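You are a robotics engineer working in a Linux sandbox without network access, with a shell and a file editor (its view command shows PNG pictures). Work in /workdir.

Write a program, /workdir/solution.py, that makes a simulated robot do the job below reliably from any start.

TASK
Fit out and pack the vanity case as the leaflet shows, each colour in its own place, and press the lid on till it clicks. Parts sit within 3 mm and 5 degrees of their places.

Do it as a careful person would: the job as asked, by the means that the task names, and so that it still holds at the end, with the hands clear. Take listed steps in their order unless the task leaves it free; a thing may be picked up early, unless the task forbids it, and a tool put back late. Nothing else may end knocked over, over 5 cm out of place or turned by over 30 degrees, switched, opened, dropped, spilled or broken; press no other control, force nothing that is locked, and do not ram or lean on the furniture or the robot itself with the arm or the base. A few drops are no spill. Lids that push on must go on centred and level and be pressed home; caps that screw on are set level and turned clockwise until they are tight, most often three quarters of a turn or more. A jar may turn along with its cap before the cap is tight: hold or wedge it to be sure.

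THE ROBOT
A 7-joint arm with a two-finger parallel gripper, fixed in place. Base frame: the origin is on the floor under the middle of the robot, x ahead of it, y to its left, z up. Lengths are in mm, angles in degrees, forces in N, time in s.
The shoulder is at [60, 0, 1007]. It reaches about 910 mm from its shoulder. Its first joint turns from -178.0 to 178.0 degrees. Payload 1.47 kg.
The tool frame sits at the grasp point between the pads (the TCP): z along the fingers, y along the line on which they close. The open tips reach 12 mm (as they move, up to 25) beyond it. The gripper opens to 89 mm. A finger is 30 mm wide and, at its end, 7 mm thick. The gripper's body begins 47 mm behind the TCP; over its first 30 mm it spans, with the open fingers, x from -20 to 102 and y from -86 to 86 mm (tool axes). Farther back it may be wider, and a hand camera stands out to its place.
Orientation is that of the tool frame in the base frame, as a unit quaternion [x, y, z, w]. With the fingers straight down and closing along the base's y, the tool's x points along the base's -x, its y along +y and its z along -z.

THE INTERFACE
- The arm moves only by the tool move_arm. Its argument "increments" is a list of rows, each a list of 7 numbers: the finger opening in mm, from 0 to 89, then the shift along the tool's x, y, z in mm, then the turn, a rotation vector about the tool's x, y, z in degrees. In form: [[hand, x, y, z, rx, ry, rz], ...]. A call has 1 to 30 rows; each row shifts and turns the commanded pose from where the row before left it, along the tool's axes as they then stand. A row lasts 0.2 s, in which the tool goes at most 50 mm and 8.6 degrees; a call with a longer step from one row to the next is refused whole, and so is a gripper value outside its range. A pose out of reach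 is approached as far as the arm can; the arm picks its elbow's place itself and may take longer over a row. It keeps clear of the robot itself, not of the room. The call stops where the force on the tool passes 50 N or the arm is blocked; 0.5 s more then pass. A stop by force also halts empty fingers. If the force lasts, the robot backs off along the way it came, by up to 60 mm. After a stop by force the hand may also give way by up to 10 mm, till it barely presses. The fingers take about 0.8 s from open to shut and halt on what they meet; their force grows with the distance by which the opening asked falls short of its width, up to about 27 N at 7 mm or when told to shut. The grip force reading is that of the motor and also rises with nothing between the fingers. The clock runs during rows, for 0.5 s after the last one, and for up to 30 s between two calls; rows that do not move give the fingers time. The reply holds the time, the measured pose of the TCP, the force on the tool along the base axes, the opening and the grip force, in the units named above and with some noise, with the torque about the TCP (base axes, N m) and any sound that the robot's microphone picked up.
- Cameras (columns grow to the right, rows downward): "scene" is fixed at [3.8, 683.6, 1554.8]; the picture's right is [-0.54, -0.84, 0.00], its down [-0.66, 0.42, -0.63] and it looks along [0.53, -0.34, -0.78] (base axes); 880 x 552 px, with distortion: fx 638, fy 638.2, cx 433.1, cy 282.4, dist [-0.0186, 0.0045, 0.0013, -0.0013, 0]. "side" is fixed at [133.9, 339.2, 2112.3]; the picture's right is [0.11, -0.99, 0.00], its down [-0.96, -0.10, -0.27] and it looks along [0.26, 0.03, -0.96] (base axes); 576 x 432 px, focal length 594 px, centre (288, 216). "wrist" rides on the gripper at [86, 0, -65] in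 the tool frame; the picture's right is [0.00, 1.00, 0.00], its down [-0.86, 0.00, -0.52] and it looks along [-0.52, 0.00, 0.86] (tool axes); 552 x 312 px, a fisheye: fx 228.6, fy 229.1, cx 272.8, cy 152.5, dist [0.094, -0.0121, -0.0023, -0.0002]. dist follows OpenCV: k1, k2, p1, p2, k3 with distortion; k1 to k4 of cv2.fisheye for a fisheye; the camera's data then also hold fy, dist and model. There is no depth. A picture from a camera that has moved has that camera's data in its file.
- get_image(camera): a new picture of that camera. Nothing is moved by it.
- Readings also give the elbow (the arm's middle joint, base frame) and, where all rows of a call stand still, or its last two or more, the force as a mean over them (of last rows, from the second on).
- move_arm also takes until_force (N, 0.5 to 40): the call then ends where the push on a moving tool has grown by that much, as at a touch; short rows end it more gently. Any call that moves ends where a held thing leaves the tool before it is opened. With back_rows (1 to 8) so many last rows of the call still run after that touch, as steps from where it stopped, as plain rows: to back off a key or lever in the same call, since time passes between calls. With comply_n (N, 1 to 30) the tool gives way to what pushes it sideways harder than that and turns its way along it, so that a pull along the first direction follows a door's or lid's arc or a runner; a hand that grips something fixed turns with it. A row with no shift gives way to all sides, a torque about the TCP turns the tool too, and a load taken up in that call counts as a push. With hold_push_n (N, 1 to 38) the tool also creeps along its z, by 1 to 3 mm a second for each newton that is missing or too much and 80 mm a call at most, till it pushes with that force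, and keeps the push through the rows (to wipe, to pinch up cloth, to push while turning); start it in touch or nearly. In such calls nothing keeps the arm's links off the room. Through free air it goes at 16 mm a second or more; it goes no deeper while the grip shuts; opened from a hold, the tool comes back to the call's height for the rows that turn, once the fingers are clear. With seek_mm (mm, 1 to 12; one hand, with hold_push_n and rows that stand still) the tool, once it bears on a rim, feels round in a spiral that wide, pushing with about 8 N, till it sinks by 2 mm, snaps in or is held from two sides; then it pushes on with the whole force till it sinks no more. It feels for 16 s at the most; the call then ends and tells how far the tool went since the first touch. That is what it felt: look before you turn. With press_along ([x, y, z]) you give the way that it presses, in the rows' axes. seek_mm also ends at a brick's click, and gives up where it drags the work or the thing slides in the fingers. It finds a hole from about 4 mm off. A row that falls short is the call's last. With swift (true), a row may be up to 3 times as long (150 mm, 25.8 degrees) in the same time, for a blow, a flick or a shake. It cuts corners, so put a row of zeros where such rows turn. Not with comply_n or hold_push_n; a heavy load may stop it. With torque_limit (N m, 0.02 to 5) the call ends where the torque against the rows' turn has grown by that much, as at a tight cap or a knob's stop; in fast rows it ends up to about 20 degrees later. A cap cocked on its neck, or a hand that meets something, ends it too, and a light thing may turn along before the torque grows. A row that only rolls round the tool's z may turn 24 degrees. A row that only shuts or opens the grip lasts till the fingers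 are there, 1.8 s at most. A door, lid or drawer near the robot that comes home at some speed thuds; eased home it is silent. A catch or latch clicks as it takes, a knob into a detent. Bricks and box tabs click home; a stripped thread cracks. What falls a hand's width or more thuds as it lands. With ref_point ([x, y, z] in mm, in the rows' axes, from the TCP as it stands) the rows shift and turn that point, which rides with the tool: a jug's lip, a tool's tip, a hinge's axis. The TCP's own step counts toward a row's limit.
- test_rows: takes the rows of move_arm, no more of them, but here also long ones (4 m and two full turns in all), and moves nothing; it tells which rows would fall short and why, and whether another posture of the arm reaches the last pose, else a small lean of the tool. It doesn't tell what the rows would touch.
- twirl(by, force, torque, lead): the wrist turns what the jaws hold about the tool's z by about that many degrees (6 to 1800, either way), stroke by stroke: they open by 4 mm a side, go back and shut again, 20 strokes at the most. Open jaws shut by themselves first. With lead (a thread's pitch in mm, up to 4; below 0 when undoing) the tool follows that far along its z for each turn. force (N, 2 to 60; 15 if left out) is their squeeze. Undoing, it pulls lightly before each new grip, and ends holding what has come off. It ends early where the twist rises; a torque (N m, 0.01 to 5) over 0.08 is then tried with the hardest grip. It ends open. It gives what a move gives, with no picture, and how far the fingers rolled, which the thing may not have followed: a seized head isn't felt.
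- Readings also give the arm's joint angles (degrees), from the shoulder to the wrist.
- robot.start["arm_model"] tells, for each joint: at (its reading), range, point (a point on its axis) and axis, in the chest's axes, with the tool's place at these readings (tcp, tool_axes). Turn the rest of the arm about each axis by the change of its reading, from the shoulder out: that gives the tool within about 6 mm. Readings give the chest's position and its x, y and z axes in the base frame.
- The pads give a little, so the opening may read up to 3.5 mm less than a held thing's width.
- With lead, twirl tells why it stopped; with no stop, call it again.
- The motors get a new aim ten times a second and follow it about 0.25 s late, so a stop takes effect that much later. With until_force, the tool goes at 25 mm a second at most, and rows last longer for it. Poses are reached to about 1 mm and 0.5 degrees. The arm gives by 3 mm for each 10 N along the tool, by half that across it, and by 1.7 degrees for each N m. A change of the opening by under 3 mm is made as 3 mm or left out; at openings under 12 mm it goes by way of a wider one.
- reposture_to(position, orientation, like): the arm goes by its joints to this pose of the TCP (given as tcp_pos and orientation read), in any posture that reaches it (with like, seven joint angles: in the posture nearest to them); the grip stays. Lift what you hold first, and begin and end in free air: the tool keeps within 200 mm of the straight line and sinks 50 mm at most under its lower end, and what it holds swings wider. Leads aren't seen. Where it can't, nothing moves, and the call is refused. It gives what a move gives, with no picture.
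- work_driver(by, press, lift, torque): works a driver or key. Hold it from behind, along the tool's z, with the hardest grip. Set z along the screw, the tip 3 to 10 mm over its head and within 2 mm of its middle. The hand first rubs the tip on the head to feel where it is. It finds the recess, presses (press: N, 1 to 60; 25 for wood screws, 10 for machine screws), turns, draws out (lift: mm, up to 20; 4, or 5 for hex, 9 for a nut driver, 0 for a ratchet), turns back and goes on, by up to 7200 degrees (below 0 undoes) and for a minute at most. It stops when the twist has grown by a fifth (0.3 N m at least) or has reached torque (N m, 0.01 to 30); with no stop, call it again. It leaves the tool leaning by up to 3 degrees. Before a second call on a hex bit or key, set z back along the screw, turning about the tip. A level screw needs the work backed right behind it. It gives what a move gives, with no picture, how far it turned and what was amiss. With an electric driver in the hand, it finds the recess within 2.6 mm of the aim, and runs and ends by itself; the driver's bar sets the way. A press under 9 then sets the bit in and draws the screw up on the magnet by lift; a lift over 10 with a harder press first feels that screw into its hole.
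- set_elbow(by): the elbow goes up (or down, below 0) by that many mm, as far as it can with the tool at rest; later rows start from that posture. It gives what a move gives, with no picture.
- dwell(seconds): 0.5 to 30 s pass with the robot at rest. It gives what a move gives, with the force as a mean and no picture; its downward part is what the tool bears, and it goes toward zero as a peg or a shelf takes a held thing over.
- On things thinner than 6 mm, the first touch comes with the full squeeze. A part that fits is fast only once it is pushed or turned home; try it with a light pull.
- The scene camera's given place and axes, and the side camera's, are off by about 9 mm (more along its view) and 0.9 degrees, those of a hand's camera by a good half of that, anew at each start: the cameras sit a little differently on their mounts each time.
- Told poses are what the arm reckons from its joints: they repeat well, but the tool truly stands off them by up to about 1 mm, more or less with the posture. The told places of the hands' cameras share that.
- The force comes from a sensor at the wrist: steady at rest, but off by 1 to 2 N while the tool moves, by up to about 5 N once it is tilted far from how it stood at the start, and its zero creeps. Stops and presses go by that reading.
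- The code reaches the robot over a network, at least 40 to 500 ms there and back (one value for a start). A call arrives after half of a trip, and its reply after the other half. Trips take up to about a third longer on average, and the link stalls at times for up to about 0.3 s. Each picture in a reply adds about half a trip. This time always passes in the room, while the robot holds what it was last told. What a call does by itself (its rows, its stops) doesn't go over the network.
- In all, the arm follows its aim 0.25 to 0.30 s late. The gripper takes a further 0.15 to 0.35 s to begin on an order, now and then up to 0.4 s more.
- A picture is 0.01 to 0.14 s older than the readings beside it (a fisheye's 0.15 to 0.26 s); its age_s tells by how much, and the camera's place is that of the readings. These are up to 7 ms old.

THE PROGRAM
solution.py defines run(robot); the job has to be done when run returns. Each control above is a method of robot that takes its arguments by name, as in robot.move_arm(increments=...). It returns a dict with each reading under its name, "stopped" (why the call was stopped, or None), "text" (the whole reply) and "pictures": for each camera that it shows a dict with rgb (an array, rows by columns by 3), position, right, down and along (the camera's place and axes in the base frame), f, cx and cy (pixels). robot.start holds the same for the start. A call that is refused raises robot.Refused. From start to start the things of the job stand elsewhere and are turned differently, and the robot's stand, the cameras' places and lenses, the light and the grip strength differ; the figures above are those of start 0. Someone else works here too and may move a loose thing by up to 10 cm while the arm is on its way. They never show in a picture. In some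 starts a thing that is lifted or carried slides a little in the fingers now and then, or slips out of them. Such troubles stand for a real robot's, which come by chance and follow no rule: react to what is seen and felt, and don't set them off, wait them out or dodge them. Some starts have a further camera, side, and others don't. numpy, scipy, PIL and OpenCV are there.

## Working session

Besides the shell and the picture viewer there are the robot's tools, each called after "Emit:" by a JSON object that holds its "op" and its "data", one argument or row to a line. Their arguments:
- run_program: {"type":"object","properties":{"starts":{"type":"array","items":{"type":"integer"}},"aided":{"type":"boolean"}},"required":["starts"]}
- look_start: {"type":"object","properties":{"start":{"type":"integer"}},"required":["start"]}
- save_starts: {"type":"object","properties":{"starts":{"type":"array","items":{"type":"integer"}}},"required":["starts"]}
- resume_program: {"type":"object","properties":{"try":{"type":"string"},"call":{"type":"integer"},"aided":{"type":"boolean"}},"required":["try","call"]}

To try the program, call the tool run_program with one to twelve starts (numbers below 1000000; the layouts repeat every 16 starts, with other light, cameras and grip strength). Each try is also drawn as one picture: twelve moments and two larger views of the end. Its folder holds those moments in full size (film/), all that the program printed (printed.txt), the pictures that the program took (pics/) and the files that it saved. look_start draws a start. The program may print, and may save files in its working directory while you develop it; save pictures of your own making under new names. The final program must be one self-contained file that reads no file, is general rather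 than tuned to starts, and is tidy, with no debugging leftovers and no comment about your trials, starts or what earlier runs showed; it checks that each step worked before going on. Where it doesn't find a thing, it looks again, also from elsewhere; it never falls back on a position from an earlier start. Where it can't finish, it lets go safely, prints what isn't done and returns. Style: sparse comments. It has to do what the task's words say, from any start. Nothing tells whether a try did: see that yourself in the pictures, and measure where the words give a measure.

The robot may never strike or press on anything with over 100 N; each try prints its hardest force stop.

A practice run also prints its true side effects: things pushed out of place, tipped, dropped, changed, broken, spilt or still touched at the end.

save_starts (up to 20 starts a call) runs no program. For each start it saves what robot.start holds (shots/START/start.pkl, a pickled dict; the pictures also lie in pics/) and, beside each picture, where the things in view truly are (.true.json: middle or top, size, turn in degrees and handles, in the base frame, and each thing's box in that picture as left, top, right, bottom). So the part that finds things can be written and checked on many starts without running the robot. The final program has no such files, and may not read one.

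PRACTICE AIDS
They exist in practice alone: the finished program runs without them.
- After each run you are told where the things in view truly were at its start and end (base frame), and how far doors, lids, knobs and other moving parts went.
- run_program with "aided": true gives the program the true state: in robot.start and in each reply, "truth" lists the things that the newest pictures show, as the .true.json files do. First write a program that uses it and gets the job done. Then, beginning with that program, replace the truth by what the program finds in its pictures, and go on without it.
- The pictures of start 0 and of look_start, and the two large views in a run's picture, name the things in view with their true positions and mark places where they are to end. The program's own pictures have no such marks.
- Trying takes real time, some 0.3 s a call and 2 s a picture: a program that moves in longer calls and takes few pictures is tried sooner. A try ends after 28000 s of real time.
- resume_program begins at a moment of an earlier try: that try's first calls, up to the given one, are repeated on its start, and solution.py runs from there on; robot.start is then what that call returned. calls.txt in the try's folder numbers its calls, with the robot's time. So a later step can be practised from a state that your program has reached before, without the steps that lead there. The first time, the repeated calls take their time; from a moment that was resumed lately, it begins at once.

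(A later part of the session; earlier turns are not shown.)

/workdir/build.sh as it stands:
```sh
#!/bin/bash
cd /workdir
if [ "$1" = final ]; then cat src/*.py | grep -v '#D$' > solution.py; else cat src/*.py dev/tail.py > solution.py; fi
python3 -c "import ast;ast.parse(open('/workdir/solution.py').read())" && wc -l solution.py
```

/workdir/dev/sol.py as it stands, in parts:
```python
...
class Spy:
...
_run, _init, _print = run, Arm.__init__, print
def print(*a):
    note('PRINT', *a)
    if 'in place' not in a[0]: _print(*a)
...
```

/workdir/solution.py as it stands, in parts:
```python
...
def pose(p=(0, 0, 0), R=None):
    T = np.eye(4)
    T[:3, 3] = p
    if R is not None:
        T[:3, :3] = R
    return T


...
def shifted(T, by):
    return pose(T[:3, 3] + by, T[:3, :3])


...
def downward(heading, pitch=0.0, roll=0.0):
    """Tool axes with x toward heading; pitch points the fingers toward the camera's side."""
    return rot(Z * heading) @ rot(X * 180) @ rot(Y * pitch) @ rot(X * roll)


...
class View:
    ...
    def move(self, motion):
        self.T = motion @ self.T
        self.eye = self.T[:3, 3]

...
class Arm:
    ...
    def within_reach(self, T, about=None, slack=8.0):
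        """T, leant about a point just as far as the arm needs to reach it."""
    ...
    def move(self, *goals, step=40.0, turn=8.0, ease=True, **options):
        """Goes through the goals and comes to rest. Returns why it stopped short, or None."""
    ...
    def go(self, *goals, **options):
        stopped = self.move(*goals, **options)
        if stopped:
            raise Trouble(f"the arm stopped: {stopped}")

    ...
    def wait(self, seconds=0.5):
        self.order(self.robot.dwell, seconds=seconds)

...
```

Emit:
{"op": "run_program", "data": {
  "starts": [200,201,202,203,204,205,206,207,208,209,210,211]
}}

```text
start 200: the program ran to its end; ended at 1110 s after 522 calls; force stops 0; side effects: none; picture: runs/034_start200/film.png
truly, at the start (base frame, mm): long divider middle [549.0, 266.0, 778.0], turned -45.0 degrees; short divider middle [465.0, 293.0, 778.0], turned -45.0 degrees; short divider middle [576.0, 182.0, 778.0], turned -45.0 degrees; red mini polish bottle middle [378.0, 495.0, 785.0], turned 165.0 degrees; purple mini polish bottle middle [586.0, 544.0, 785.0], turned -76.0 degrees; teal mini polish bottle middle [391.0, 309.0, 785.0], turned -150.0 degrees; green travel pot middle [365.0, 358.0, 782.0], turned -45.0 degrees; blue travel pot middle [189.0, 481.0, 759.0], turned -137.0 degrees; yellow travel pot middle [300.0, 515.0, 782.0], turned 106.0 degrees; lift-out tray middle [427.0, 595.0, 775.0], turned 136.0 degrees; black square lipstick middle [800.0, 69.0, 768.0], turned 127.0 degrees; orange square lipstick middle [748.0, -2.0, 768.0], turned -53.0 degrees; silver square lipstick middle [733.0, 199.0, 768.0], turned 7.0 degrees; bronzer compact middle [634.0, 32.0, 766.0], turned 96.0 degrees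; vanity case lid middle [899.0, 176.0, 790.0], turned 42.0 degrees
truly, at the end (base frame, mm): long divider middle [633.0, 350.0, 783.0], turned -45.0 degrees; short divider middle [608.0, 375.0, 783.0], turned 45.0 degrees; short divider middle [658.0, 325.0, 783.0], turned 45.0 degrees; red mini polish bottle middle [610.0, 424.0, 790.0], turned 55.0 degrees; purple mini polish bottle middle [658.0, 374.0, 790.0], turned -118.0 degrees; teal mini polish bottle middle [706.0, 325.0, 790.0], turned -117.0 degrees; green travel pot middle [559.0, 376.0, 787.0], turned 9.0 degrees; blue travel pot middle [609.0, 324.0, 787.0], turned -64.0 degrees; yellow travel pot middle [657.0, 275.0, 787.0], turned 52.0 degrees; lift-out tray middle [632.0, 350.0, 837.0], turned -45.0 degrees; black square lipstick middle [627.0, 418.0, 834.0], turned -45.0 degrees; orange square lipstick middle [596.0, 386.0, 834.0], turned -45.0 degrees; silver square lipstick middle [564.0, 354.0, 834.0], turned -45.0 degrees; bronzer compact middle [672.0, 311.0, 832.0], turned -170.0 degrees; vanity case lid middle [633.0, 350.0, 863.0], turned -45.0 degrees; vanity case middle [633.0, 350.0, 793.0], turned -45.0 degrees
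long divider: in place
left short divider: in place
right short divider: in place
red bottle: in place
purple bottle: it has moved
purple bottle: in place
teal bottle: in place
green pot: in place
blue pot: in place
yellow pot: in place
tray: in place
silver lipstick: in place
orange lipstick: in place
black lipstick: in place
compact: in place
lid: in place
The case is packed and its lid has clicked home.

start 201: the program ran to its end; ended at 1210 s after 508 calls; force stops 0; side effects: none; picture: runs/034_start201/film.png
truly, at the start (base frame, mm): long divider middle [549.0, 195.0, 778.0], turned -45.0 degrees; short divider middle [465.0, 222.0, 778.0], turned -45.0 degrees; short divider middle [576.0, 112.0, 778.0], turned -45.0 degrees; red mini polish bottle middle [413.0, 218.0, 785.0], turned 64.0 degrees; purple mini polish bottle middle [477.0, 132.0, 785.0], turned -135.0 degrees; teal mini polish bottle middle [297.0, 295.0, 785.0], turned -176.0 degrees; green travel pot middle [257.0, 482.0, 759.0], turned -134.0 degrees; blue travel pot middle [189.0, 417.0, 759.0], turned 46.0 degrees; yellow travel pot middle [406.0, 346.0, 782.0], turned 10.0 degrees; lift-out tray middle [473.0, 476.0, 775.0], turned -45.0 degrees; black square lipstick middle [614.0, -12.0, 768.0], turned 49.0 degrees; orange square lipstick middle [675.0, -133.0, 750.0], turned -42.0 degrees; silver square lipstick middle [720.0, 44.0, 768.0], turned 134.0 degrees; bronzer compact middle [533.0, 65.0, 766.0], turned -10.0 degrees; vanity case lid middle [829.0, 119.0, 793.0], turned -45.0 degrees; vanity case work board middle [591.0, 237.0, 755.0], turned -45.0 degrees
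truly, at the end (base frame, mm): long divider middle [634.0, 279.0, 783.0], turned -45.0 degrees; short divider middle [609.0, 303.0, 783.0], turned 45.0 degrees; short divider middle [658.0, 254.0, 783.0], turned 45.0 degrees; red mini polish bottle middle [610.0, 354.0, 790.0], turned -28.0 degrees; purple mini polish bottle middle [658.0, 305.0, 790.0], turned -175.0 degrees; teal mini polish bottle middle [708.0, 255.0, 790.0], turned -158.0 degrees; green travel pot middle [560.0, 304.0, 787.0], turned -3.0 degrees; blue travel pot middle [608.0, 254.0, 787.0], turned -45.0 degrees; yellow travel pot middle [660.0, 205.0, 787.0], turned 5.0 degrees; lift-out tray middle [634.0, 279.0, 837.0], turned -45.0 degrees; black square lipstick middle [630.0, 348.0, 834.0], turned -45.0 degrees; orange square lipstick middle [599.0, 316.0, 834.0], turned -45.0 degrees; silver square lipstick middle [567.0, 284.0, 834.0], turned -45.0 degrees; bronzer compact middle [675.0, 239.0, 832.0], turned 149.0 degrees; vanity case lid middle [634.0, 279.0, 863.0], turned -45.0 degrees; vanity case middle [634.0, 279.0, 793.0], turned -45.0 degrees
long divider: in place
left short divider: in place
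right short divider: in place
red bottle: in place
purple bottle: in place
teal bottle: in place
green pot: in place
blue pot: in place
yellow pot: in place
tray: in place
silver lipstick: in place
orange lipstick: in place
black lipstick: in place
compact: in place
compact: in place
lid: in place
The case is packed and its lid has clicked home.

start 202: the program ran to its end; ended at 1011 s after 469 calls; force stops 0; side effects: none; picture: runs/034_start202/film.png
truly, at the start (base frame, mm): long divider middle [549.0, 266.0, 778.0], turned -45.0 degrees; short divider middle [465.0, 293.0, 778.0], turned -45.0 degrees; short divider middle [576.0, 182.0, 778.0], turned -45.0 degrees; red mini polish bottle middle [527.0, 514.0, 785.0], turned 31.0 degrees; purple mini polish bottle middle [383.0, 296.0, 785.0], turned -176.0 degrees; teal mini polish bottle middle [319.0, 510.0, 785.0], turned -45.0 degrees; green travel pot middle [371.0, 376.0, 782.0], turned -1.0 degrees; blue travel pot middle [478.0, 468.0, 782.0], turned 99.0 degrees; yellow travel pot middle [271.0, 391.0, 782.0], turned -64.0 degrees; lift-out tray middle [432.0, 613.0, 775.0], turned -138.0 degrees; black square lipstick middle [681.0, 163.0, 768.0], turned 127.0 degrees; orange square lipstick middle [717.0, -50.0, 768.0], turned -66.0 degrees; silver square lipstick middle [548.0, 64.0, 750.0], turned 133.0 degrees; bronzer compact middle [670.0, 36.0, 766.0], turned -132.0 degrees; vanity case lid middle [829.0, 190.0, 793.0], turned -45.0 degrees; vanity case work board middle [591.0, 308.0, 755.0], turned -45.0 degrees
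truly, at the end (base frame, mm): long divider middle [633.0, 350.0, 783.0], turned -45.0 degrees; short divider middle [609.0, 374.0, 783.0], turned 45.0 degrees; short divider middle [658.0, 325.0, 783.0], turned 45.0 degrees; red mini polish bottle middle [608.0, 423.0, 790.0], turned 60.0 degrees; purple mini polish bottle middle [659.0, 374.0, 790.0], turned 171.0 degrees; teal mini polish bottle middle [707.0, 324.0, 790.0], turned -20.0 degrees; green travel pot middle [560.0, 375.0, 787.0], turned -35.0 degrees; blue travel pot middle [610.0, 323.0, 787.0], turned 148.0 degrees; yellow travel pot middle [659.0, 276.0, 787.0], turned -75.0 degrees; lift-out tray middle [633.0, 349.0, 837.0], turned -45.0 degrees; black square lipstick middle [629.0, 415.0, 834.0], turned -45.0 degrees; orange square lipstick middle [597.0, 385.0, 834.0], turned -45.0 degrees; silver square lipstick middle [566.0, 353.0, 834.0], turned -45.0 degrees; bronzer compact middle [674.0, 309.0, 832.0], turned -123.0 degrees; vanity case lid middle [633.0, 350.0, 863.0], turned -45.0 degrees; vanity case middle [633.0, 350.0, 793.0], turned -45.0 degrees
long divider: in place
left short divider: in place
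right short divider: in place
red bottle: in place
purple bottle: in place
teal bottle: in place
green pot: in place
blue pot: in place
yellow pot: in place
tray: in place
silver lipstick: in place
orange lipstick: in place
black lipstick: in place
compact: in place
lid: in place
The case is packed and its lid has clicked home.

start 203: the program ran to its end; ended at 927 s after 448 calls; force stops 0; side effects: none; picture: runs/034_start203/film.png
truly, at the start (base frame, mm): long divider middle [513.0, 301.0, 778.0], turned -45.0 degrees; short divider middle [430.0, 328.0, 778.0], turned -45.0 degrees; short divider middle [540.0, 218.0, 778.0], turned -45.0 degrees; red mini polish bottle middle [415.0, 245.0, 785.0], turned -31.0 degrees; purple mini polish bottle middle [370.0, 487.0, 785.0], turned 120.0 degrees; teal mini polish bottle middle [228.0, 484.0, 785.0], turned 168.0 degrees; green travel pot middle [277.0, 529.0, 782.0], turned -14.0 degrees; blue travel pot middle [392.0, 305.0, 782.0], turned 169.0 degrees; yellow travel pot middle [316.0, 419.0, 782.0], turned -96.0 degrees; lift-out tray middle [438.0, 582.0, 775.0], turned -45.0 degrees; black square lipstick middle [690.0, -28.0, 768.0], turned -49.0 degrees; orange square lipstick middle [467.0, 216.0, 768.0], turned 51.0 degrees; silver square lipstick middle [518.0, 111.0, 750.0], turned 134.0 degrees; bronzer compact middle [656.0, 136.0, 766.0], turned -4.0 degrees; vanity case lid middle [852.0, 177.0, 793.0], turned 128.0 degrees
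truly, at the end (base frame, mm): long divider middle [598.0, 385.0, 783.0], turned -45.0 degrees; short divider middle [573.0, 409.0, 783.0], turned 45.0 degrees; short divider middle [623.0, 360.0, 783.0], turned 45.0 degrees; red mini polish bottle middle [574.0, 459.0, 790.0], turned -86.0 degrees; purple mini polish bottle middle [624.0, 409.0, 790.0], turned 66.0 degrees; teal mini polish bottle middle [672.0, 359.0, 790.0], turned 159.0 degrees; green travel pot middle [525.0, 410.0, 787.0], turned 22.0 degrees; blue travel pot middle [574.0, 361.0, 787.0], turned 148.0 degrees; yellow travel pot middle [624.0, 310.0, 787.0], turned 14.0 degrees; lift-out tray middle [598.0, 384.0, 837.0], turned -45.0 degrees; black square lipstick middle [593.0, 451.0, 834.0], turned -45.0 degrees; orange square lipstick middle [561.0, 421.0, 834.0], turned -45.0 degrees; silver square lipstick middle [530.0, 390.0, 834.0], turned -45.0 degrees; bronzer compact middle [638.0, 344.0, 832.0], turned -77.0 degrees; vanity case lid middle [598.0, 385.0, 863.0], turned 135.0 degrees; vanity case middle [598.0, 385.0, 793.0], turned -45.0 degrees
long divider: in place
left short divider: in place
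right short divider: in place
red bottle: in place
purple bottle: in place
teal bottle: in place
green pot: in place
blue pot: in place
yellow pot: in place
tray: in place
silver lipstick: in place
orange lipstick: in place
black lipstick: in place
compact: in place
lid: in place
The case is packed and its lid has clicked home.

start 204: the program ran to its end; ended at 902 s after 449 calls; force stops 0; side effects: none; picture: runs/034_start204/film.png
truly, at the start (base frame, mm): long divider middle [584.0, 230.0, 778.0], turned -45.0 degrees; short divider middle [501.0, 257.0, 778.0], turned -45.0 degrees; short divider middle [611.0, 147.0, 778.0], turned -45.0 degrees; red mini polish bottle middle [463.0, 206.0, 785.0], turned 116.0 degrees; purple mini polish bottle middle [471.0, 393.0, 785.0], turned -85.0 degrees; teal mini polish bottle middle [359.0, 458.0, 785.0], turned 6.0 degrees; green travel pot middle [399.0, 404.0, 782.0], turned 55.0 degrees; blue travel pot middle [301.0, 421.0, 782.0], turned -45.0 degrees; yellow travel pot middle [357.0, 313.0, 782.0], turned -90.0 degrees; lift-out tray middle [494.0, 534.0, 775.0], turned -50.0 degrees; black square lipstick middle [618.0, 51.0, 768.0], turned 165.0 degrees; orange square lipstick middle [853.0, -15.0, 768.0], turned -19.0 degrees; silver square lipstick middle [706.0, 14.0, 768.0], turned 87.0 degrees; bronzer compact middle [531.0, 106.0, 760.0], turned 119.0 degrees; vanity case lid middle [865.0, 155.0, 793.0], turned -45.0 degrees
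truly, at the end (base frame, mm): long divider middle [668.0, 315.0, 783.0], turned -45.0 degrees; short divider middle [644.0, 340.0, 783.0], turned 45.0 degrees; short divider middle [693.0, 291.0, 783.0], turned 45.0 degrees; red mini polish bottle middle [644.0, 390.0, 790.0], turned -146.0 degrees; purple mini polish bottle middle [693.0, 341.0, 790.0], turned -95.0 degrees; teal mini polish bottle middle [742.0, 291.0, 790.0], turned 19.0 degrees; green travel pot middle [594.0, 340.0, 787.0], turned 60.0 degrees; blue travel pot middle [644.0, 291.0, 787.0], turned -3.0 degrees; yellow travel pot middle [692.0, 241.0, 787.0], turned 145.0 degrees; lift-out tray middle [669.0, 315.0, 837.0], turned -45.0 degrees; black square lipstick middle [664.0, 383.0, 834.0], turned -44.0 degrees; orange square lipstick middle [633.0, 350.0, 834.0], turned -45.0 degrees; silver square lipstick middle [601.0, 320.0, 834.0], turned -45.0 degrees; bronzer compact middle [709.0, 274.0, 832.0], turned -64.0 degrees; vanity case lid middle [668.0, 315.0, 863.0], turned -45.0 degrees; vanity case middle [668.0, 315.0, 793.0], turned -45.0 degrees
long divider: in place
left short divider: in place
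right short divider: in place
red bottle: in place
purple bottle: it has moved
purple bottle: in place
teal bottle: in place
green pot: in place
blue pot: in place
yellow pot: in place
tray: in place
silver lipstick: in place
orange lipstick: in place
black lipstick: in place
compact: in place
lid: in place
The case is packed and its lid has clicked home.

start 205: the program ran to its end; ended at 1024 s after 492 calls; force stops 0; side effects: none; picture: runs/034_start205/film.png
truly, at the start (base frame, mm): long divider middle [407.0, 195.0, 778.0], turned -45.0 degrees; short divider middle [324.0, 222.0, 778.0], turned -45.0 degrees; short divider middle [434.0, 112.0, 778.0], turned -45.0 degrees; red mini polish bottle middle [201.0, 280.0, 785.0], turned 137.0 degrees; purple mini polish bottle middle [291.0, 355.0, 785.0], turned -11.0 degrees; teal mini polish bottle middle [190.0, 359.0, 785.0], turned -54.0 degrees; green travel pot middle [267.0, 191.0, 782.0], turned -128.0 degrees; blue travel pot middle [60.0, 431.0, 759.0], turned -125.0 degrees; yellow travel pot middle [246.0, 392.0, 782.0], turned 44.0 degrees; lift-out tray middle [332.0, 476.0, 775.0], turned -45.0 degrees; black square lipstick middle [424.0, 14.0, 766.0], turned 62.0 degrees; orange square lipstick middle [337.0, 136.0, 768.0], turned -139.0 degrees; silver square lipstick middle [581.0, 109.0, 768.0], turned 35.0 degrees; bronzer compact middle [615.0, -74.0, 766.0], turned 88.0 degrees; vanity case lid middle [743.0, 5.0, 792.0], turned 133.0 degrees; vanity case middle [492.0, 280.0, 793.0], turned -45.0 degrees
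truly, at the end (base frame, mm): long divider middle [491.0, 280.0, 783.0], turned -45.0 degrees; short divider middle [466.0, 305.0, 783.0], turned 45.0 degrees; short divider middle [516.0, 256.0, 783.0], turned 45.0 degrees; red mini polish bottle middle [465.0, 355.0, 790.0], turned 127.0 degrees; purple mini polish bottle middle [516.0, 305.0, 790.0], turned 1.0 degrees; teal mini polish bottle middle [564.0, 255.0, 790.0], turned -121.0 degrees; green travel pot middle [415.0, 305.0, 787.0], turned -178.0 degrees; blue travel pot middle [466.0, 253.0, 787.0], turned 156.0 degrees; yellow travel pot middle [515.0, 206.0, 787.0], turned -42.0 degrees; lift-out tray middle [491.0, 280.0, 837.0], turned -45.0 degrees; black square lipstick middle [486.0, 348.0, 834.0], turned -45.0 degrees; orange square lipstick middle [455.0, 316.0, 834.0], turned -45.0 degrees; silver square lipstick middle [422.0, 284.0, 834.0], turned -45.0 degrees; bronzer compact middle [533.0, 241.0, 832.0], turned -132.0 degrees; vanity case lid middle [491.0, 280.0, 863.0], turned 135.0 degrees; vanity case middle [491.0, 280.0, 793.0], turned -45.0 degrees
long divider: in place
left short divider: in place
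right short divider: in place
red bottle: in place
purple bottle: in place
teal bottle: in place
green pot: in place
blue pot: in place
yellow pot: in place
tray: in place
silver lipstick: in place
orange lipstick: in place
black lipstick: in place
compact: in place
lid: in place
The case is packed and its lid has clicked home.

start 206: the program ran to its end; ended at 1074 s after 488 calls; force stops 0; side effects: none; picture: runs/034_start206/film.png
truly, at the start (base frame, mm): long divider middle [407.0, 266.0, 778.0], turned -45.0 degrees; short divider middle [324.0, 293.0, 778.0], turned -45.0 degrees; short divider middle [434.0, 182.0, 778.0], turned -45.0 degrees; red mini polish bottle middle [345.0, 502.0, 785.0], turned 3.0 degrees; purple mini polish bottle middle [419.0, 527.0, 785.0], turned 108.0 degrees; teal mini polish bottle middle [178.0, 510.0, 785.0], turned -45.0 degrees; green travel pot middle [339.0, 405.0, 782.0], turned 123.0 degrees; blue travel pot middle [158.0, 376.0, 782.0], turned -156.0 degrees; yellow travel pot middle [252.0, 283.0, 782.0], turned 145.0 degrees; lift-out tray middle [272.0, 620.0, 775.0], turned 40.0 degrees; black square lipstick middle [454.0, 69.0, 768.0], turned -105.0 degrees; orange square lipstick middle [576.0, 193.0, 768.0], turned 88.0 degrees; silver square lipstick middle [669.0, 280.0, 768.0], turned -93.0 degrees; bronzer compact middle [657.0, 25.0, 766.0], turned -133.0 degrees; vanity case lid middle [777.0, 142.0, 789.0], turned 47.0 degrees; vanity case middle [492.0, 351.0, 793.0], turned -45.0 degrees
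truly, at the end (base frame, mm): long divider middle [492.0, 350.0, 783.0], turned -45.0 degrees; short divider middle [467.0, 375.0, 783.0], turned -135.0 degrees; short divider middle [517.0, 325.0, 783.0], turned 45.0 degrees; red mini polish bottle middle [467.0, 424.0, 790.0], turned 7.0 degrees; purple mini polish bottle middle [517.0, 375.0, 790.0], turned 114.0 degrees; teal mini polish bottle middle [566.0, 324.0, 790.0], turned -66.0 degrees; green travel pot middle [419.0, 376.0, 787.0], turned 0.0 degrees; blue travel pot middle [468.0, 326.0, 787.0], turned -64.0 degrees; yellow travel pot middle [517.0, 276.0, 787.0], turned -172.0 degrees; lift-out tray middle [491.0, 350.0, 837.0], turned -45.0 degrees; black square lipstick middle [487.0, 419.0, 834.0], turned -45.0 degrees; orange square lipstick middle [456.0, 387.0, 834.0], turned -45.0 degrees; silver square lipstick middle [424.0, 357.0, 834.0], turned -46.0 degrees; bronzer compact middle [531.0, 311.0, 832.0], turned -164.0 degrees; vanity case lid middle [492.0, 350.0, 863.0], turned -45.0 degrees; vanity case middle [492.0, 350.0, 793.0], turned -45.0 degrees
long divider: in place
left short divider: in place
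right short divider: in place
red bottle: in place
purple bottle: in place
teal bottle: in place
green pot: in place
blue pot: in place
yellow pot: in place
tray: in place
silver lipstick: in place
orange lipstick: in place
black lipstick: in place
compact: in place
compact: the fingers did not close on it as planned
compact: in place
lid: in place
The case is packed and its lid has clicked home.

start 207: the program ran to its end; ended at 1209 s after 530 calls; force stops 0; side effects: none; picture: runs/034_start207/film.png
truly, at the start (base frame, mm): long divider middle [549.0, 337.0, 778.0], turned -45.0 degrees; short divider middle [465.0, 363.0, 778.0], turned -45.0 degrees; short divider middle [576.0, 253.0, 778.0], turned -45.0 degrees; red mini polish bottle middle [368.0, 531.0, 785.0], turned -45.0 degrees; purple mini polish bottle middle [450.0, 477.0, 785.0], turned -39.0 degrees; teal mini polish bottle middle [329.0, 463.0, 785.0], turned 7.0 degrees; green travel pot middle [412.0, 332.0, 782.0], turned -152.0 degrees; blue travel pot middle [366.0, 399.0, 782.0], turned 137.0 degrees; yellow travel pot middle [209.0, 581.0, 759.0], turned 47.0 degrees; lift-out tray middle [446.0, 653.0, 775.0], turned 147.0 degrees; black square lipstick middle [496.0, 250.0, 768.0], turned 88.0 degrees; orange square lipstick middle [647.0, 112.0, 768.0], turned -70.0 degrees; silver square lipstick middle [573.0, 163.0, 768.0], turned 118.0 degrees; bronzer compact middle [785.0, 36.0, 760.0], turned 12.0 degrees; vanity case lid middle [791.0, 226.0, 793.0], turned -50.0 degrees; vanity case work board middle [591.0, 379.0, 755.0], turned -45.0 degrees
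truly, at the end (base frame, mm): long divider middle [633.0, 421.0, 783.0], turned -45.0 degrees; short divider middle [608.0, 446.0, 783.0], turned 45.0 degrees; short divider middle [658.0, 396.0, 783.0], turned 45.0 degrees; red mini polish bottle middle [608.0, 494.0, 790.0], turned 49.0 degrees; purple mini polish bottle middle [658.0, 446.0, 790.0], turned 32.0 degrees; teal mini polish bottle middle [707.0, 396.0, 790.0], turned 18.0 degrees; green travel pot middle [559.0, 446.0, 787.0], turned -130.0 degrees; blue travel pot middle [609.0, 396.0, 787.0], turned 174.0 degrees; yellow travel pot middle [658.0, 347.0, 787.0], turned -61.0 degrees; lift-out tray middle [633.0, 421.0, 837.0], turned -45.0 degrees; black square lipstick middle [627.0, 490.0, 834.0], turned -45.0 degrees; orange square lipstick middle [597.0, 457.0, 834.0], turned -45.0 degrees; silver square lipstick middle [564.0, 425.0, 834.0], turned -45.0 degrees; bronzer compact middle [672.0, 382.0, 832.0], turned -80.0 degrees; vanity case lid middle [633.0, 421.0, 863.0], turned -45.0 degrees; vanity case middle [633.0, 421.0, 793.0], turned -45.0 degrees
long divider: in place
left short divider: in place
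right short divider: in place
red bottle: in place
purple bottle: in place
teal bottle: in place
green pot: in place
blue pot: in place
yellow pot: in place
tray: in place
silver lipstick: the arm stopped: stopped in row 9: the force on the tool changed by as much as was asked; the commanded pose now lies on the row's line, as far along as the tool got
silver lipstick: in place
orange lipstick: in place
black lipstick: in place
compact: in place
lid: in place
The case is packed and its lid has clicked home.

start 208: the program ran to its end; ended at 924 s after 473 calls; force stops 0; side effects: none; picture: runs/034_start208/film.png
truly, at the start (base frame, mm): long divider middle [549.0, 336.0, 778.0], turned -45.0 degrees; short divider middle [465.0, 363.0, 778.0], turned -45.0 degrees; short divider middle [576.0, 253.0, 778.0], turned -45.0 degrees; red mini polish bottle middle [344.0, 457.0, 785.0], turned -35.0 degrees; purple mini polish bottle middle [301.0, 584.0, 785.0], turned 46.0 degrees; teal mini polish bottle middle [366.0, 559.0, 785.0], turned 15.0 degrees; green travel pot middle [465.0, 283.0, 782.0], turned -152.0 degrees; blue travel pot middle [235.0, 503.0, 782.0], turned 58.0 degrees; yellow travel pot middle [402.0, 337.0, 782.0], turned 87.0 degrees; lift-out tray middle [473.0, 617.0, 775.0], turned -45.0 degrees; black square lipstick middle [648.0, 131.0, 768.0], turned -47.0 degrees; orange square lipstick middle [688.0, 210.0, 768.0], turned 3.0 degrees; silver square lipstick middle [582.0, 109.0, 750.0], turned -61.0 degrees; bronzer compact middle [742.0, 56.0, 766.0], turned 39.0 degrees; vanity case lid middle [829.0, 261.0, 793.0], turned -45.0 degrees; vanity case work board middle [591.0, 379.0, 755.0], turned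 -45.0 degrees
truly, at the end (base frame, mm): long divider middle [633.0, 420.0, 783.0], turned -45.0 degrees; short divider middle [608.0, 445.0, 783.0], turned 45.0 degrees; short divider middle [658.0, 395.0, 783.0], turned 45.0 degrees; red mini polish bottle middle [609.0, 495.0, 790.0], turned 57.0 degrees; purple mini polish bottle middle [659.0, 445.0, 790.0], turned 67.0 degrees; teal mini polish bottle middle [707.0, 395.0, 790.0], turned 32.0 degrees; green travel pot middle [559.0, 446.0, 787.0], turned -33.0 degrees; blue travel pot middle [609.0, 396.0, 787.0], turned -40.0 degrees; yellow travel pot middle [659.0, 346.0, 787.0], turned 45.0 degrees; lift-out tray middle [633.0, 421.0, 837.0], turned -45.0 degrees; black square lipstick middle [629.0, 489.0, 834.0], turned -46.0 degrees; orange square lipstick middle [597.0, 457.0, 834.0], turned -45.0 degrees; silver square lipstick middle [565.0, 426.0, 834.0], turned -45.0 degrees; bronzer compact middle [672.0, 380.0, 832.0], turned 106.0 degrees; vanity case lid middle [633.0, 421.0, 863.0], turned -45.0 degrees; vanity case middle [633.0, 421.0, 793.0], turned -45.0 degrees
long divider: in place
left short divider: in place
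right short divider: in place
red bottle: in place
purple bottle: in place
teal bottle: in place
green pot: in place
blue pot: in place
yellow pot: in place
tray: in place
silver lipstick: in place
orange lipstick: in place
black lipstick: in place
compact: in place
compact: in place
lid: in place
The case is packed and its lid has clicked home.

start 209: the program ran to its end; ended at 1076 s after 471 calls; force stops 0; side effects: none; picture: runs/034_start209/film.png
truly, at the start (base frame, mm): long divider middle [513.0, 301.0, 778.0], turned -45.0 degrees; short divider middle [430.0, 328.0, 778.0], turned -45.0 degrees; short divider middle [540.0, 218.0, 778.0], turned -45.0 degrees; red mini polish bottle middle [313.0, 480.0, 785.0], turned 38.0 degrees; purple mini polish bottle middle [406.0, 423.0, 785.0], turned 133.0 degrees; teal mini polish bottle middle [266.0, 554.0, 785.0], turned 176.0 degrees; green travel pot middle [330.0, 393.0, 782.0], turned -45.0 degrees; blue travel pot middle [214.0, 481.0, 782.0], turned -15.0 degrees; yellow travel pot middle [280.0, 443.0, 782.0], turned -45.0 degrees; lift-out tray middle [438.0, 582.0, 775.0], turned -45.0 degrees; black square lipstick middle [428.0, 257.0, 768.0], turned 149.0 degrees; orange square lipstick middle [657.0, 206.0, 768.0], turned -43.0 degrees; silver square lipstick middle [602.0, 83.0, 768.0], turned 35.0 degrees; bronzer compact middle [780.0, 28.0, 759.0], turned 52.0 degrees; vanity case lid middle [794.0, 225.0, 793.0], turned -45.0 degrees; vanity case middle [598.0, 386.0, 793.0], turned -45.0 degrees
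truly, at the end (base frame, mm): long divider middle [598.0, 386.0, 783.0], turned -45.0 degrees; short divider middle [573.0, 411.0, 783.0], turned 45.0 degrees; short divider middle [623.0, 361.0, 783.0], turned 45.0 degrees; red mini polish bottle middle [573.0, 461.0, 790.0], turned 12.0 degrees; purple mini polish bottle middle [623.0, 412.0, 790.0], turned -134.0 degrees; teal mini polish bottle middle [673.0, 361.0, 790.0], turned 163.0 degrees; green travel pot middle [524.0, 409.0, 787.0], turned -68.0 degrees; blue travel pot middle [574.0, 361.0, 787.0], turned -7.0 degrees; yellow travel pot middle [622.0, 310.0, 787.0], turned -99.0 degrees; lift-out tray middle [599.0, 385.0, 837.0], turned -45.0 degrees; black square lipstick middle [592.0, 453.0, 834.0], turned -44.0 degrees; orange square lipstick middle [563.0, 421.0, 834.0], turned -45.0 degrees; silver square lipstick middle [530.0, 391.0, 834.0], turned -45.0 degrees; bronzer compact middle [638.0, 347.0, 832.0], turned 161.0 degrees; vanity case lid middle [598.0, 385.0, 863.0], turned -45.0 degrees; vanity case middle [598.0, 385.0, 793.0], turned -45.0 degrees
long divider: in place
left short divider: in place
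right short divider: in place
red bottle: in place
purple bottle: in place
teal bottle: in place
green pot: in place
blue pot: in place
yellow pot: in place
tray: in place
silver lipstick: in place
orange lipstick: in place
black lipstick: in place
compact: in place
lid: in place
The case is packed and its lid has clicked home.

start 210: the program ran to its end; ended at 910 s after 449 calls; force stops 0; side effects: none; picture: runs/034_start210/film.png
truly, at the start (base frame, mm): long divider middle [584.0, 160.0, 778.0], turned -45.0 degrees; short divider middle [501.0, 187.0, 778.0], turned -45.0 degrees; short divider middle [611.0, 76.0, 778.0], turned -45.0 degrees; red mini polish bottle middle [397.0, 215.0, 785.0], turned 128.0 degrees; purple mini polish bottle middle [304.0, 261.0, 767.0], turned -49.0 degrees; teal mini polish bottle middle [436.0, 178.0, 785.0], turned 147.0 degrees; green travel pot middle [489.0, 141.0, 782.0], turned 114.0 degrees; blue travel pot middle [363.0, 408.0, 782.0], turned 165.0 degrees; yellow travel pot middle [459.0, 323.0, 782.0], turned 65.0 degrees; lift-out tray middle [509.0, 440.0, 775.0], turned -45.0 degrees; black square lipstick middle [692.0, -84.0, 768.0], turned -100.0 degrees; orange square lipstick middle [734.0, 24.0, 768.0], turned 13.0 degrees; silver square lipstick middle [571.0, -26.0, 750.0], turned 130.0 degrees; bronzer compact middle [793.0, -131.0, 766.0], turned 87.0 degrees; vanity case lid middle [865.0, 84.0, 793.0], turned -45.0 degrees; vanity case work board middle [627.0, 202.0, 755.0], turned -45.0 degrees
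truly, at the end (base frame, mm): long divider middle [668.0, 244.0, 783.0], turned -45.0 degrees; short divider middle [643.0, 268.0, 783.0], turned 45.0 degrees; short divider middle [693.0, 219.0, 783.0], turned 45.0 degrees; red mini polish bottle middle [643.0, 318.0, 790.0], turned 96.0 degrees; purple mini polish bottle middle [693.0, 268.0, 790.0], turned -121.0 degrees; teal mini polish bottle middle [742.0, 219.0, 790.0], turned 129.0 degrees; green travel pot middle [592.0, 268.0, 787.0], turned 171.0 degrees; blue travel pot middle [644.0, 221.0, 787.0], turned -149.0 degrees; yellow travel pot middle [693.0, 170.0, 787.0], turned 77.0 degrees; lift-out tray middle [668.0, 244.0, 837.0], turned -45.0 degrees; black square lipstick middle [662.0, 312.0, 834.0], turned -45.0 degrees; orange square lipstick middle [631.0, 279.0, 834.0], turned -45.0 degrees; silver square lipstick middle [601.0, 249.0, 834.0], turned -45.0 degrees; bronzer compact middle [707.0, 204.0, 832.0], turned 107.0 degrees; vanity case lid middle [668.0, 244.0, 863.0], turned -45.0 degrees; vanity case middle [668.0, 244.0, 793.0], turned -45.0 degrees
long divider: in place
left short divider: in place
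right short divider: in place
red bottle: in place
purple bottle: in place
teal bottle: in place
green pot: in place
blue pot: in place
yellow pot: in place
tray: in place
silver lipstick: in place
orange lipstick: in place
black lipstick: in place
compact: in place
lid: in place
The case is packed and its lid has clicked home.

start 211: the program ran to its end; ended at 1352 s after 570 calls; force stops 0; side effects: none; picture: runs/034_start211/film.png
truly, at the start (base frame, mm): long divider middle [513.0, 230.0, 778.0], turned -45.0 degrees; short divider middle [430.0, 257.0, 778.0], turned -45.0 degrees; short divider middle [540.0, 147.0, 778.0], turned -45.0 degrees; red mini polish bottle middle [380.0, 262.0, 785.0], turned 143.0 degrees; purple mini polish bottle middle [330.0, 347.0, 785.0], turned 34.0 degrees; teal mini polish bottle middle [284.0, 474.0, 785.0], turned -45.0 degrees; green travel pot middle [345.0, 451.0, 782.0], turned 62.0 degrees; blue travel pot middle [176.0, 473.0, 760.0], turned -132.0 degrees; yellow travel pot middle [284.0, 313.0, 782.0], turned -67.0 degrees; lift-out tray middle [438.0, 511.0, 775.0], turned -45.0 degrees; black square lipstick middle [684.0, -75.0, 768.0], turned 168.0 degrees; orange square lipstick middle [541.0, 59.0, 768.0], turned -127.0 degrees; silver square lipstick middle [409.0, 192.0, 768.0], turned -73.0 degrees; bronzer compact middle [773.0, -42.0, 761.0], turned -56.0 degrees; vanity case lid middle [794.0, 155.0, 793.0], turned -45.0 degrees; vanity case work board middle [556.0, 273.0, 755.0], turned -45.0 degrees
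truly, at the end (base frame, mm): long divider middle [598.0, 314.0, 783.0], turned -45.0 degrees; short divider middle [573.0, 339.0, 783.0], turned 45.0 degrees; short divider middle [622.0, 290.0, 783.0], turned 45.0 degrees; red mini polish bottle middle [573.0, 388.0, 790.0], turned 54.0 degrees; purple mini polish bottle middle [622.0, 338.0, 790.0], turned 45.0 degrees; teal mini polish bottle middle [672.0, 289.0, 790.0], turned -152.0 degrees; green travel pot middle [523.0, 341.0, 787.0], turned 33.0 degrees; blue travel pot middle [573.0, 288.0, 787.0], turned 151.0 degrees; yellow travel pot middle [621.0, 240.0, 787.0], turned 159.0 degrees; lift-out tray middle [598.0, 315.0, 837.0], turned -45.0 degrees; black square lipstick middle [592.0, 384.0, 834.0], turned -45.0 degrees; orange square lipstick middle [561.0, 351.0, 834.0], turned -45.0 degrees; silver square lipstick middle [530.0, 319.0, 834.0], turned -45.0 degrees; bronzer compact middle [637.0, 277.0, 832.0], turned -6.0 degrees; vanity case lid middle [598.0, 315.0, 863.0], turned -45.0 degrees; vanity case middle [598.0, 315.0, 793.0], turned -45.0 degrees
long divider: in place
left short divider: in place
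right short divider: in place
red bottle: in place
purple bottle: in place
teal bottle: in place
green pot: in place
blue pot: the arm stopped: stopped in row 9: the held thing left the tool; the commanded pose is now the measured one
blue pot: it has moved
blue pot: the arm stopped: stopped in row 22: the held thing left the tool; the commanded pose is now the measured one
blue pot: in place
yellow pot: in place
tray: in place
silver lipstick: in place
orange lipstick: in place
black lipstick: in place
compact: in place
compact: in place
lid: in place
The case is packed and its lid has clicked home.
```

```bash
cd /workdir/dev; cat > meas.py <<'E'
"""rows: start, then x y of red purple teal green blue yellow tray black orange silver compact case"""
import sys, numpy as np
U,V=np.array([1,-1])/2**.5,np.array([1,1])/2**.5
N='red purple teal green blue yellow tray black orange silver compact'.split()
P=[(-70,35),(0,35),(70,35),(-70,-35),(0,-35),(70,-35),(0,0),(-51.5,44.7),(-51.5,0),(-51.5,-44.7),(56,0)]
E=np.array([u*U+v*V for u,v in P])
for l in sys.stdin:
    s,*a=l.split(); a=np.array(a,float).reshape(-1,2)
    c=np.linalg.norm(a[:-1]-a[-1]-E,axis=1); t=np.linalg.norm(a[7:11]-a[6]-E[7:],axis=1)
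    print(s,f'worst vs case {c.max():.1f} ({N[c.argmax()]}); bottles/pots {c[:6].max():.1f}; on tray vs tray {t.max():.1f} ({N[7+t.argmax()]})')
E
python3 meas.py <<'E'
200 610 424 658 374 706 325 559 376 609 324 657 275 632 350 627 418 596 386 564 354 672 311 633 350
201 610 354 658 305 708 255 560 304 608 254 660 205 634 279 630 348 599 316 567 284 675 239 634 279
202 608 423 659 374 707 324 560 375 610 323 659 276 633 349 629 415 597 385 566 353 674 309 633 350
203 574 459 624 409 672 359 525 410 574 361 624 310 598 384 593 451 561 421 530 390 638 344 598 385
204 644 390 693 341 742 291 594 340 644 291 692 241 669 315 664 383 633 350 601 320 709 274 668 315
205 465 355 516 305 564 255 415 305 466 253 515 206 491 280 486 348 455 316 422 284 533 241 491 280
206 467 424 517 375 566 324 419 376 468 326 517 276 491 350 487 419 456 387 424 357 531 311 492 350
207 608 494 658 446 707 396 559 446 609 396 658 347 633 421 627 490 597 457 564 425 672 382 633 421
208 609 495 659 445 707 395 559 446 609 396 659 346 633 421 629 489 597 457 565 426 672 380 633 421
209 573 461 623 412 673 361 524 409 574 361 622 310 599 385 592 453 563 421 530 391 638 347 598 385
210 643 318 693 268 742 219 592 268 644 221 693 170 668 244 662 312 631 279 601 249 707 204 668 244
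211 573 388 622 338 672 289 523 341 573 288 621 240 598 315 592 384 561 351 530 319 637 277 598 315
E
ls ../runs/034_start200/film; cat > ends.py <<'E'
import sys,glob,cv2,numpy as np
ims=[]
for d in sorted(glob.glob(f'/workdir/runs/{sys.argv[1]}*')):
    f=sorted(glob.glob(d+'/pics/*wrist.png'))[-1]; im=cv2.imread(f)[30:282,106:446].copy()
    cv2.putText(im,d.split('start')[1],(4,18),0,.6,(0,255,255),2); ims.append(im)
while len(ims)%4: ims.append(ims[0]*0)
cv2.imwrite('/workdir/v/a.png',np.vstack([np.hstack(ims[i:i+4]) for i in range(0,len(ims),4)]))
E
python3 ends.py 034
```

```text
200 worst vs case 1.8 (red); bottles/pots 1.8; on tray vs tray 0.8 (silver)
201 worst vs case 1.5 (orange); bottles/pots 1.5; on tray vs tray 1.5 (orange)
202 worst vs case 3.1 (black); bottles/pots 2.9; on tray vs tray 2.2 (black)
203 worst vs case 2.0 (black); bottles/pots 1.5; on tray vs tray 1.2 (silver)
204 worst vs case 2.0 (orange); bottles/pots 1.3; on tray vs tray 1.5 (orange)
205 worst vs case 2.5 (compact); bottles/pots 2.3; on tray vs tray 2.5 (compact)
206 worst vs case 2.2 (silver); bottles/pots 1.8; on tray vs tray 2.4 (silver)
207 worst vs case 1.5 (black); bottles/pots 1.3; on tray vs tray 1.5 (black)
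208 worst vs case 1.5 (compact); bottles/pots 1.5; on tray vs tray 1.5 (compact)
209 worst vs case 2.3 (purple); bottles/pots 2.3; on tray vs tray 2.2 (black)
210 worst vs case 1.9 (green); bottles/pots 1.9; on tray vs tray 1.5 (orange)
211 worst vs case 2.3 (blue); bottles/pots 2.3; on tray vs tray 1.7 (compact)
00_0s.png
01_44s.png
02_95s.png
03_141s.png
04_201s.png
05_256s.png
06_361s.png
07_451s.png
08_624s.png
09_863s.png
10_959s.png
11_1110s.png
```

View /workdir/v/a.png

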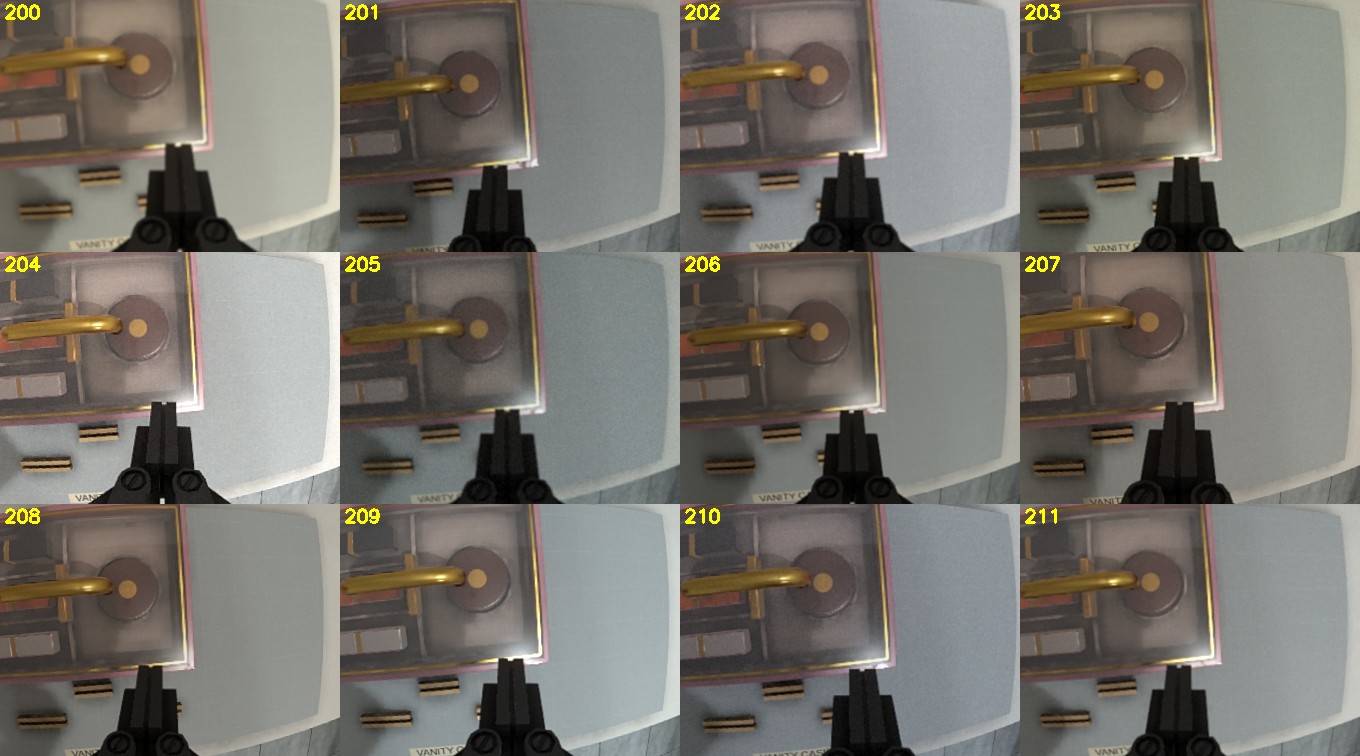

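```bash
cd /workdir; ./build.sh; cat >> solution.py <<'E'
def run(robot):
    arm = Arm(Spy(robot)); rnd = np.random.default_rng(1); rows = []
    for k in range(36):
        a, r = rnd.uniform(10, 50), rnd.uniform(420, 680)
        p = np.array([60 + r * np.cos(np.radians(a)), r * np.sin(np.radians(a)), 960])
        T = arm.within_reach(pose(p, downward(a + rnd.uniform(-90, 90), rnd.uniform(-10, 10))), slack=25)
        arm.go(shifted(T, 80 * Z), step=22, turn=5.5)
        out = []
        def miss(G): out.append((arm.T[:3, 3] - G[:3, 3])[:2]); return out[-1]
        arm.go(shifted(T, 40 * Z), step=15, turn=4); miss(shifted(T, 40 * Z))
        arm.move(shifted(T, 4 * Z), step=4, turn=2, ease=False, until_force=4); m = miss(shifted(T, 4 * Z))
        G = shifted(T, -np.append(m, 0)) if k % 2 else T
        arm.move(shifted(G, 3 * Z), step=1, ease=False); m = miss(T)
        G = shifted(G, -np.append(m, 0)) if k % 2 else G
        arm.move(shifted(G, 2 * Z), step=1, ease=False); miss(T)
        arm.move(shifted(G, -1 * Z), step=0.8, turn=2, ease=False, until_force=3); miss(T)
        arm.wait(); miss(T)
        rows.append(np.array(out))
    rows = np.array(rows)
    _print('plain', np.sqrt((rows[0::2] ** 2).mean((0, 2)))); _print('corrected', np.sqrt((rows[1::2] ** 2).mean((0, 2))))
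    for r in rows[:10]: _print(r.ravel())
E
```

```text
2222 solution.py
```

Emit:
{"op": "run_program", "data": {
  "starts": [3,12],
  "aided": true
}}

```text
start 3: the program crashed; ended at 6 s after 2 calls; force stops 0; side effects: none; picture: runs/035_start3/film.png
truly, at the start (base frame, mm): long divider middle [513.0, 230.0, 778.0], turned -45.0 degrees; short divider middle [430.0, 257.0, 778.0], turned -45.0 degrees; short divider middle [540.0, 147.0, 778.0], turned -45.0 degrees; red mini polish bottle middle [380.0, 262.0, 785.0], turned 143.0 degrees; purple mini polish bottle middle [330.0, 347.0, 785.0], turned 34.0 degrees; teal mini polish bottle middle [284.0, 474.0, 785.0], turned -45.0 degrees; green travel pot middle [345.0, 451.0, 782.0], turned 62.0 degrees; blue travel pot middle [176.0, 473.0, 760.0], turned -132.0 degrees; yellow travel pot middle [284.0, 313.0, 782.0], turned -67.0 degrees; lift-out tray middle [438.0, 511.0, 775.0], turned -45.0 degrees; black square lipstick middle [684.0, -75.0, 768.0], turned 168.0 degrees; orange square lipstick middle [541.0, 59.0, 768.0], turned -127.0 degrees; silver square lipstick middle [409.0, 192.0, 768.0], turned -73.0 degrees; bronzer compact middle [773.0, -42.0, 761.0], turned -56.0 degrees; vanity case lid middle [794.0, 155.0, 793.0], turned -45.0 degrees; vanity case work board middle [556.0, 273.0, 755.0], turned -45.0 degrees
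truly, at the end (base frame, mm): long divider middle [513.0, 230.0, 778.0], turned -45.0 degrees; short divider middle [430.0, 257.0, 778.0], turned -45.0 degrees; short divider middle [540.0, 147.0, 778.0], turned -45.0 degrees; red mini polish bottle middle [380.0, 262.0, 785.0], turned 143.0 degrees; purple mini polish bottle middle [330.0, 347.0, 785.0], turned 34.0 degrees; teal mini polish bottle middle [284.0, 474.0, 785.0], turned -45.0 degrees; green travel pot middle [345.0, 451.0, 782.0], turned 62.0 degrees; blue travel pot middle [176.0, 473.0, 760.0], turned -132.0 degrees; yellow travel pot middle [284.0, 313.0, 782.0], turned -67.0 degrees; lift-out tray middle [438.0, 511.0, 775.0], turned -45.0 degrees; black square lipstick middle [684.0, -75.0, 768.0], turned 168.0 degrees; orange square lipstick middle [541.0, 59.0, 768.0], turned -127.0 degrees; silver square lipstick middle [409.0, 192.0, 768.0], turned -73.0 degrees; bronzer compact middle [773.0, -42.0, 761.0], turned -56.0 degrees; vanity case lid middle [794.0, 155.0, 793.0], turned -45.0 degrees; vanity case middle [598.0, 315.0, 793.0], turned -45.0 degrees
Traceback (most recent call last):
  File "solution.py", line 2229, in run
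    arm.go(shifted(T, 80 * Z), step=22, turn=5.5)
    ~~~~~~^^^^^^^^^^^^^^^^^^^^^^^^^^^^^^^^^^^^^^^
  File "solution.py", line 990, in go
    raise Trouble(f"the arm stopped: {stopped}")
<run_path>.Trouble: the arm stopped: out of reach

start 12: the program crashed; ended at 7 s after 2 calls; force stops 0; side effects: none; picture: runs/035_start12/film.png
truly, at the start (base frame, mm): long divider middle [584.0, 230.0, 778.0], turned -45.0 degrees; short divider middle [501.0, 257.0, 778.0], turned -45.0 degrees; short divider middle [611.0, 147.0, 778.0], turned -45.0 degrees; red mini polish bottle middle [463.0, 206.0, 785.0], turned 116.0 degrees; purple mini polish bottle middle [471.0, 393.0, 785.0], turned -85.0 degrees; teal mini polish bottle middle [359.0, 458.0, 785.0], turned 6.0 degrees; green travel pot middle [399.0, 404.0, 782.0], turned 55.0 degrees; blue travel pot middle [301.0, 421.0, 782.0], turned -45.0 degrees; yellow travel pot middle [357.0, 313.0, 782.0], turned -90.0 degrees; lift-out tray middle [494.0, 534.0, 775.0], turned -50.0 degrees; black square lipstick middle [618.0, 51.0, 768.0], turned 165.0 degrees; orange square lipstick middle [853.0, -15.0, 768.0], turned -19.0 degrees; silver square lipstick middle [706.0, 14.0, 768.0], turned 87.0 degrees; bronzer compact middle [531.0, 106.0, 760.0], turned 119.0 degrees; vanity case lid middle [865.0, 155.0, 793.0], turned -45.0 degrees; vanity case work board middle [627.0, 273.0, 755.0], turned -45.0 degrees
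truly, at the end (base frame, mm): long divider middle [584.0, 230.0, 778.0], turned -45.0 degrees; short divider middle [501.0, 257.0, 778.0], turned -45.0 degrees; short divider middle [611.0, 147.0, 778.0], turned -45.0 degrees; red mini polish bottle middle [463.0, 206.0, 785.0], turned 116.0 degrees; purple mini polish bottle middle [471.0, 393.0, 785.0], turned -85.0 degrees; teal mini polish bottle middle [359.0, 458.0, 785.0], turned 6.0 degrees; green travel pot middle [399.0, 404.0, 782.0], turned 55.0 degrees; blue travel pot middle [301.0, 421.0, 782.0], turned -45.0 degrees; yellow travel pot middle [357.0, 313.0, 782.0], turned -90.0 degrees; lift-out tray middle [494.0, 534.0, 775.0], turned -50.0 degrees; black square lipstick middle [618.0, 51.0, 768.0], turned 165.0 degrees; orange square lipstick middle [853.0, -15.0, 768.0], turned -19.0 degrees; silver square lipstick middle [706.0, 14.0, 768.0], turned 87.0 degrees; bronzer compact middle [531.0, 106.0, 760.0], turned 119.0 degrees; vanity case lid middle [865.0, 155.0, 793.0], turned -45.0 degrees; vanity case middle [669.0, 315.0, 793.0], turned -45.0 degrees
Traceback (most recent call last):
  File "solution.py", line 2229, in run
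    arm.go(shifted(T, 80 * Z), step=22, turn=5.5)
    ~~~~~~^^^^^^^^^^^^^^^^^^^^^^^^^^^^^^^^^^^^^^^
  File "solution.py", line 990, in go
    raise Trouble(f"the arm stopped: {stopped}")
<run_path>.Trouble: the arm stopped: out of reach
```

```bash
cd /workdir; sed -i 's/rnd.uniform(420, 680)/rnd.uniform(420, 600)/; s/np.sin(np.radians(a)), 960\])/np.sin(np.radians(a)), 930])/; s/rnd.uniform(-10, 10))), slack=25)/rnd.uniform(-10, 10))), slack=50)/' solution.py; tail -18 solution.py | head -6
```

```text
        a, r = rnd.uniform(10, 50), rnd.uniform(420, 600)
        p = np.array([60 + r * np.cos(np.radians(a)), r * np.sin(np.radians(a)), 930])
        T = arm.within_reach(pose(p, downward(a + rnd.uniform(-90, 90), rnd.uniform(-10, 10))), slack=50)
        arm.go(shifted(T, 80 * Z), step=22, turn=5.5)
        out = []
        def miss(G): out.append((arm.T[:3, 3] - G[:3, 3])[:2]); return out[-1]
```

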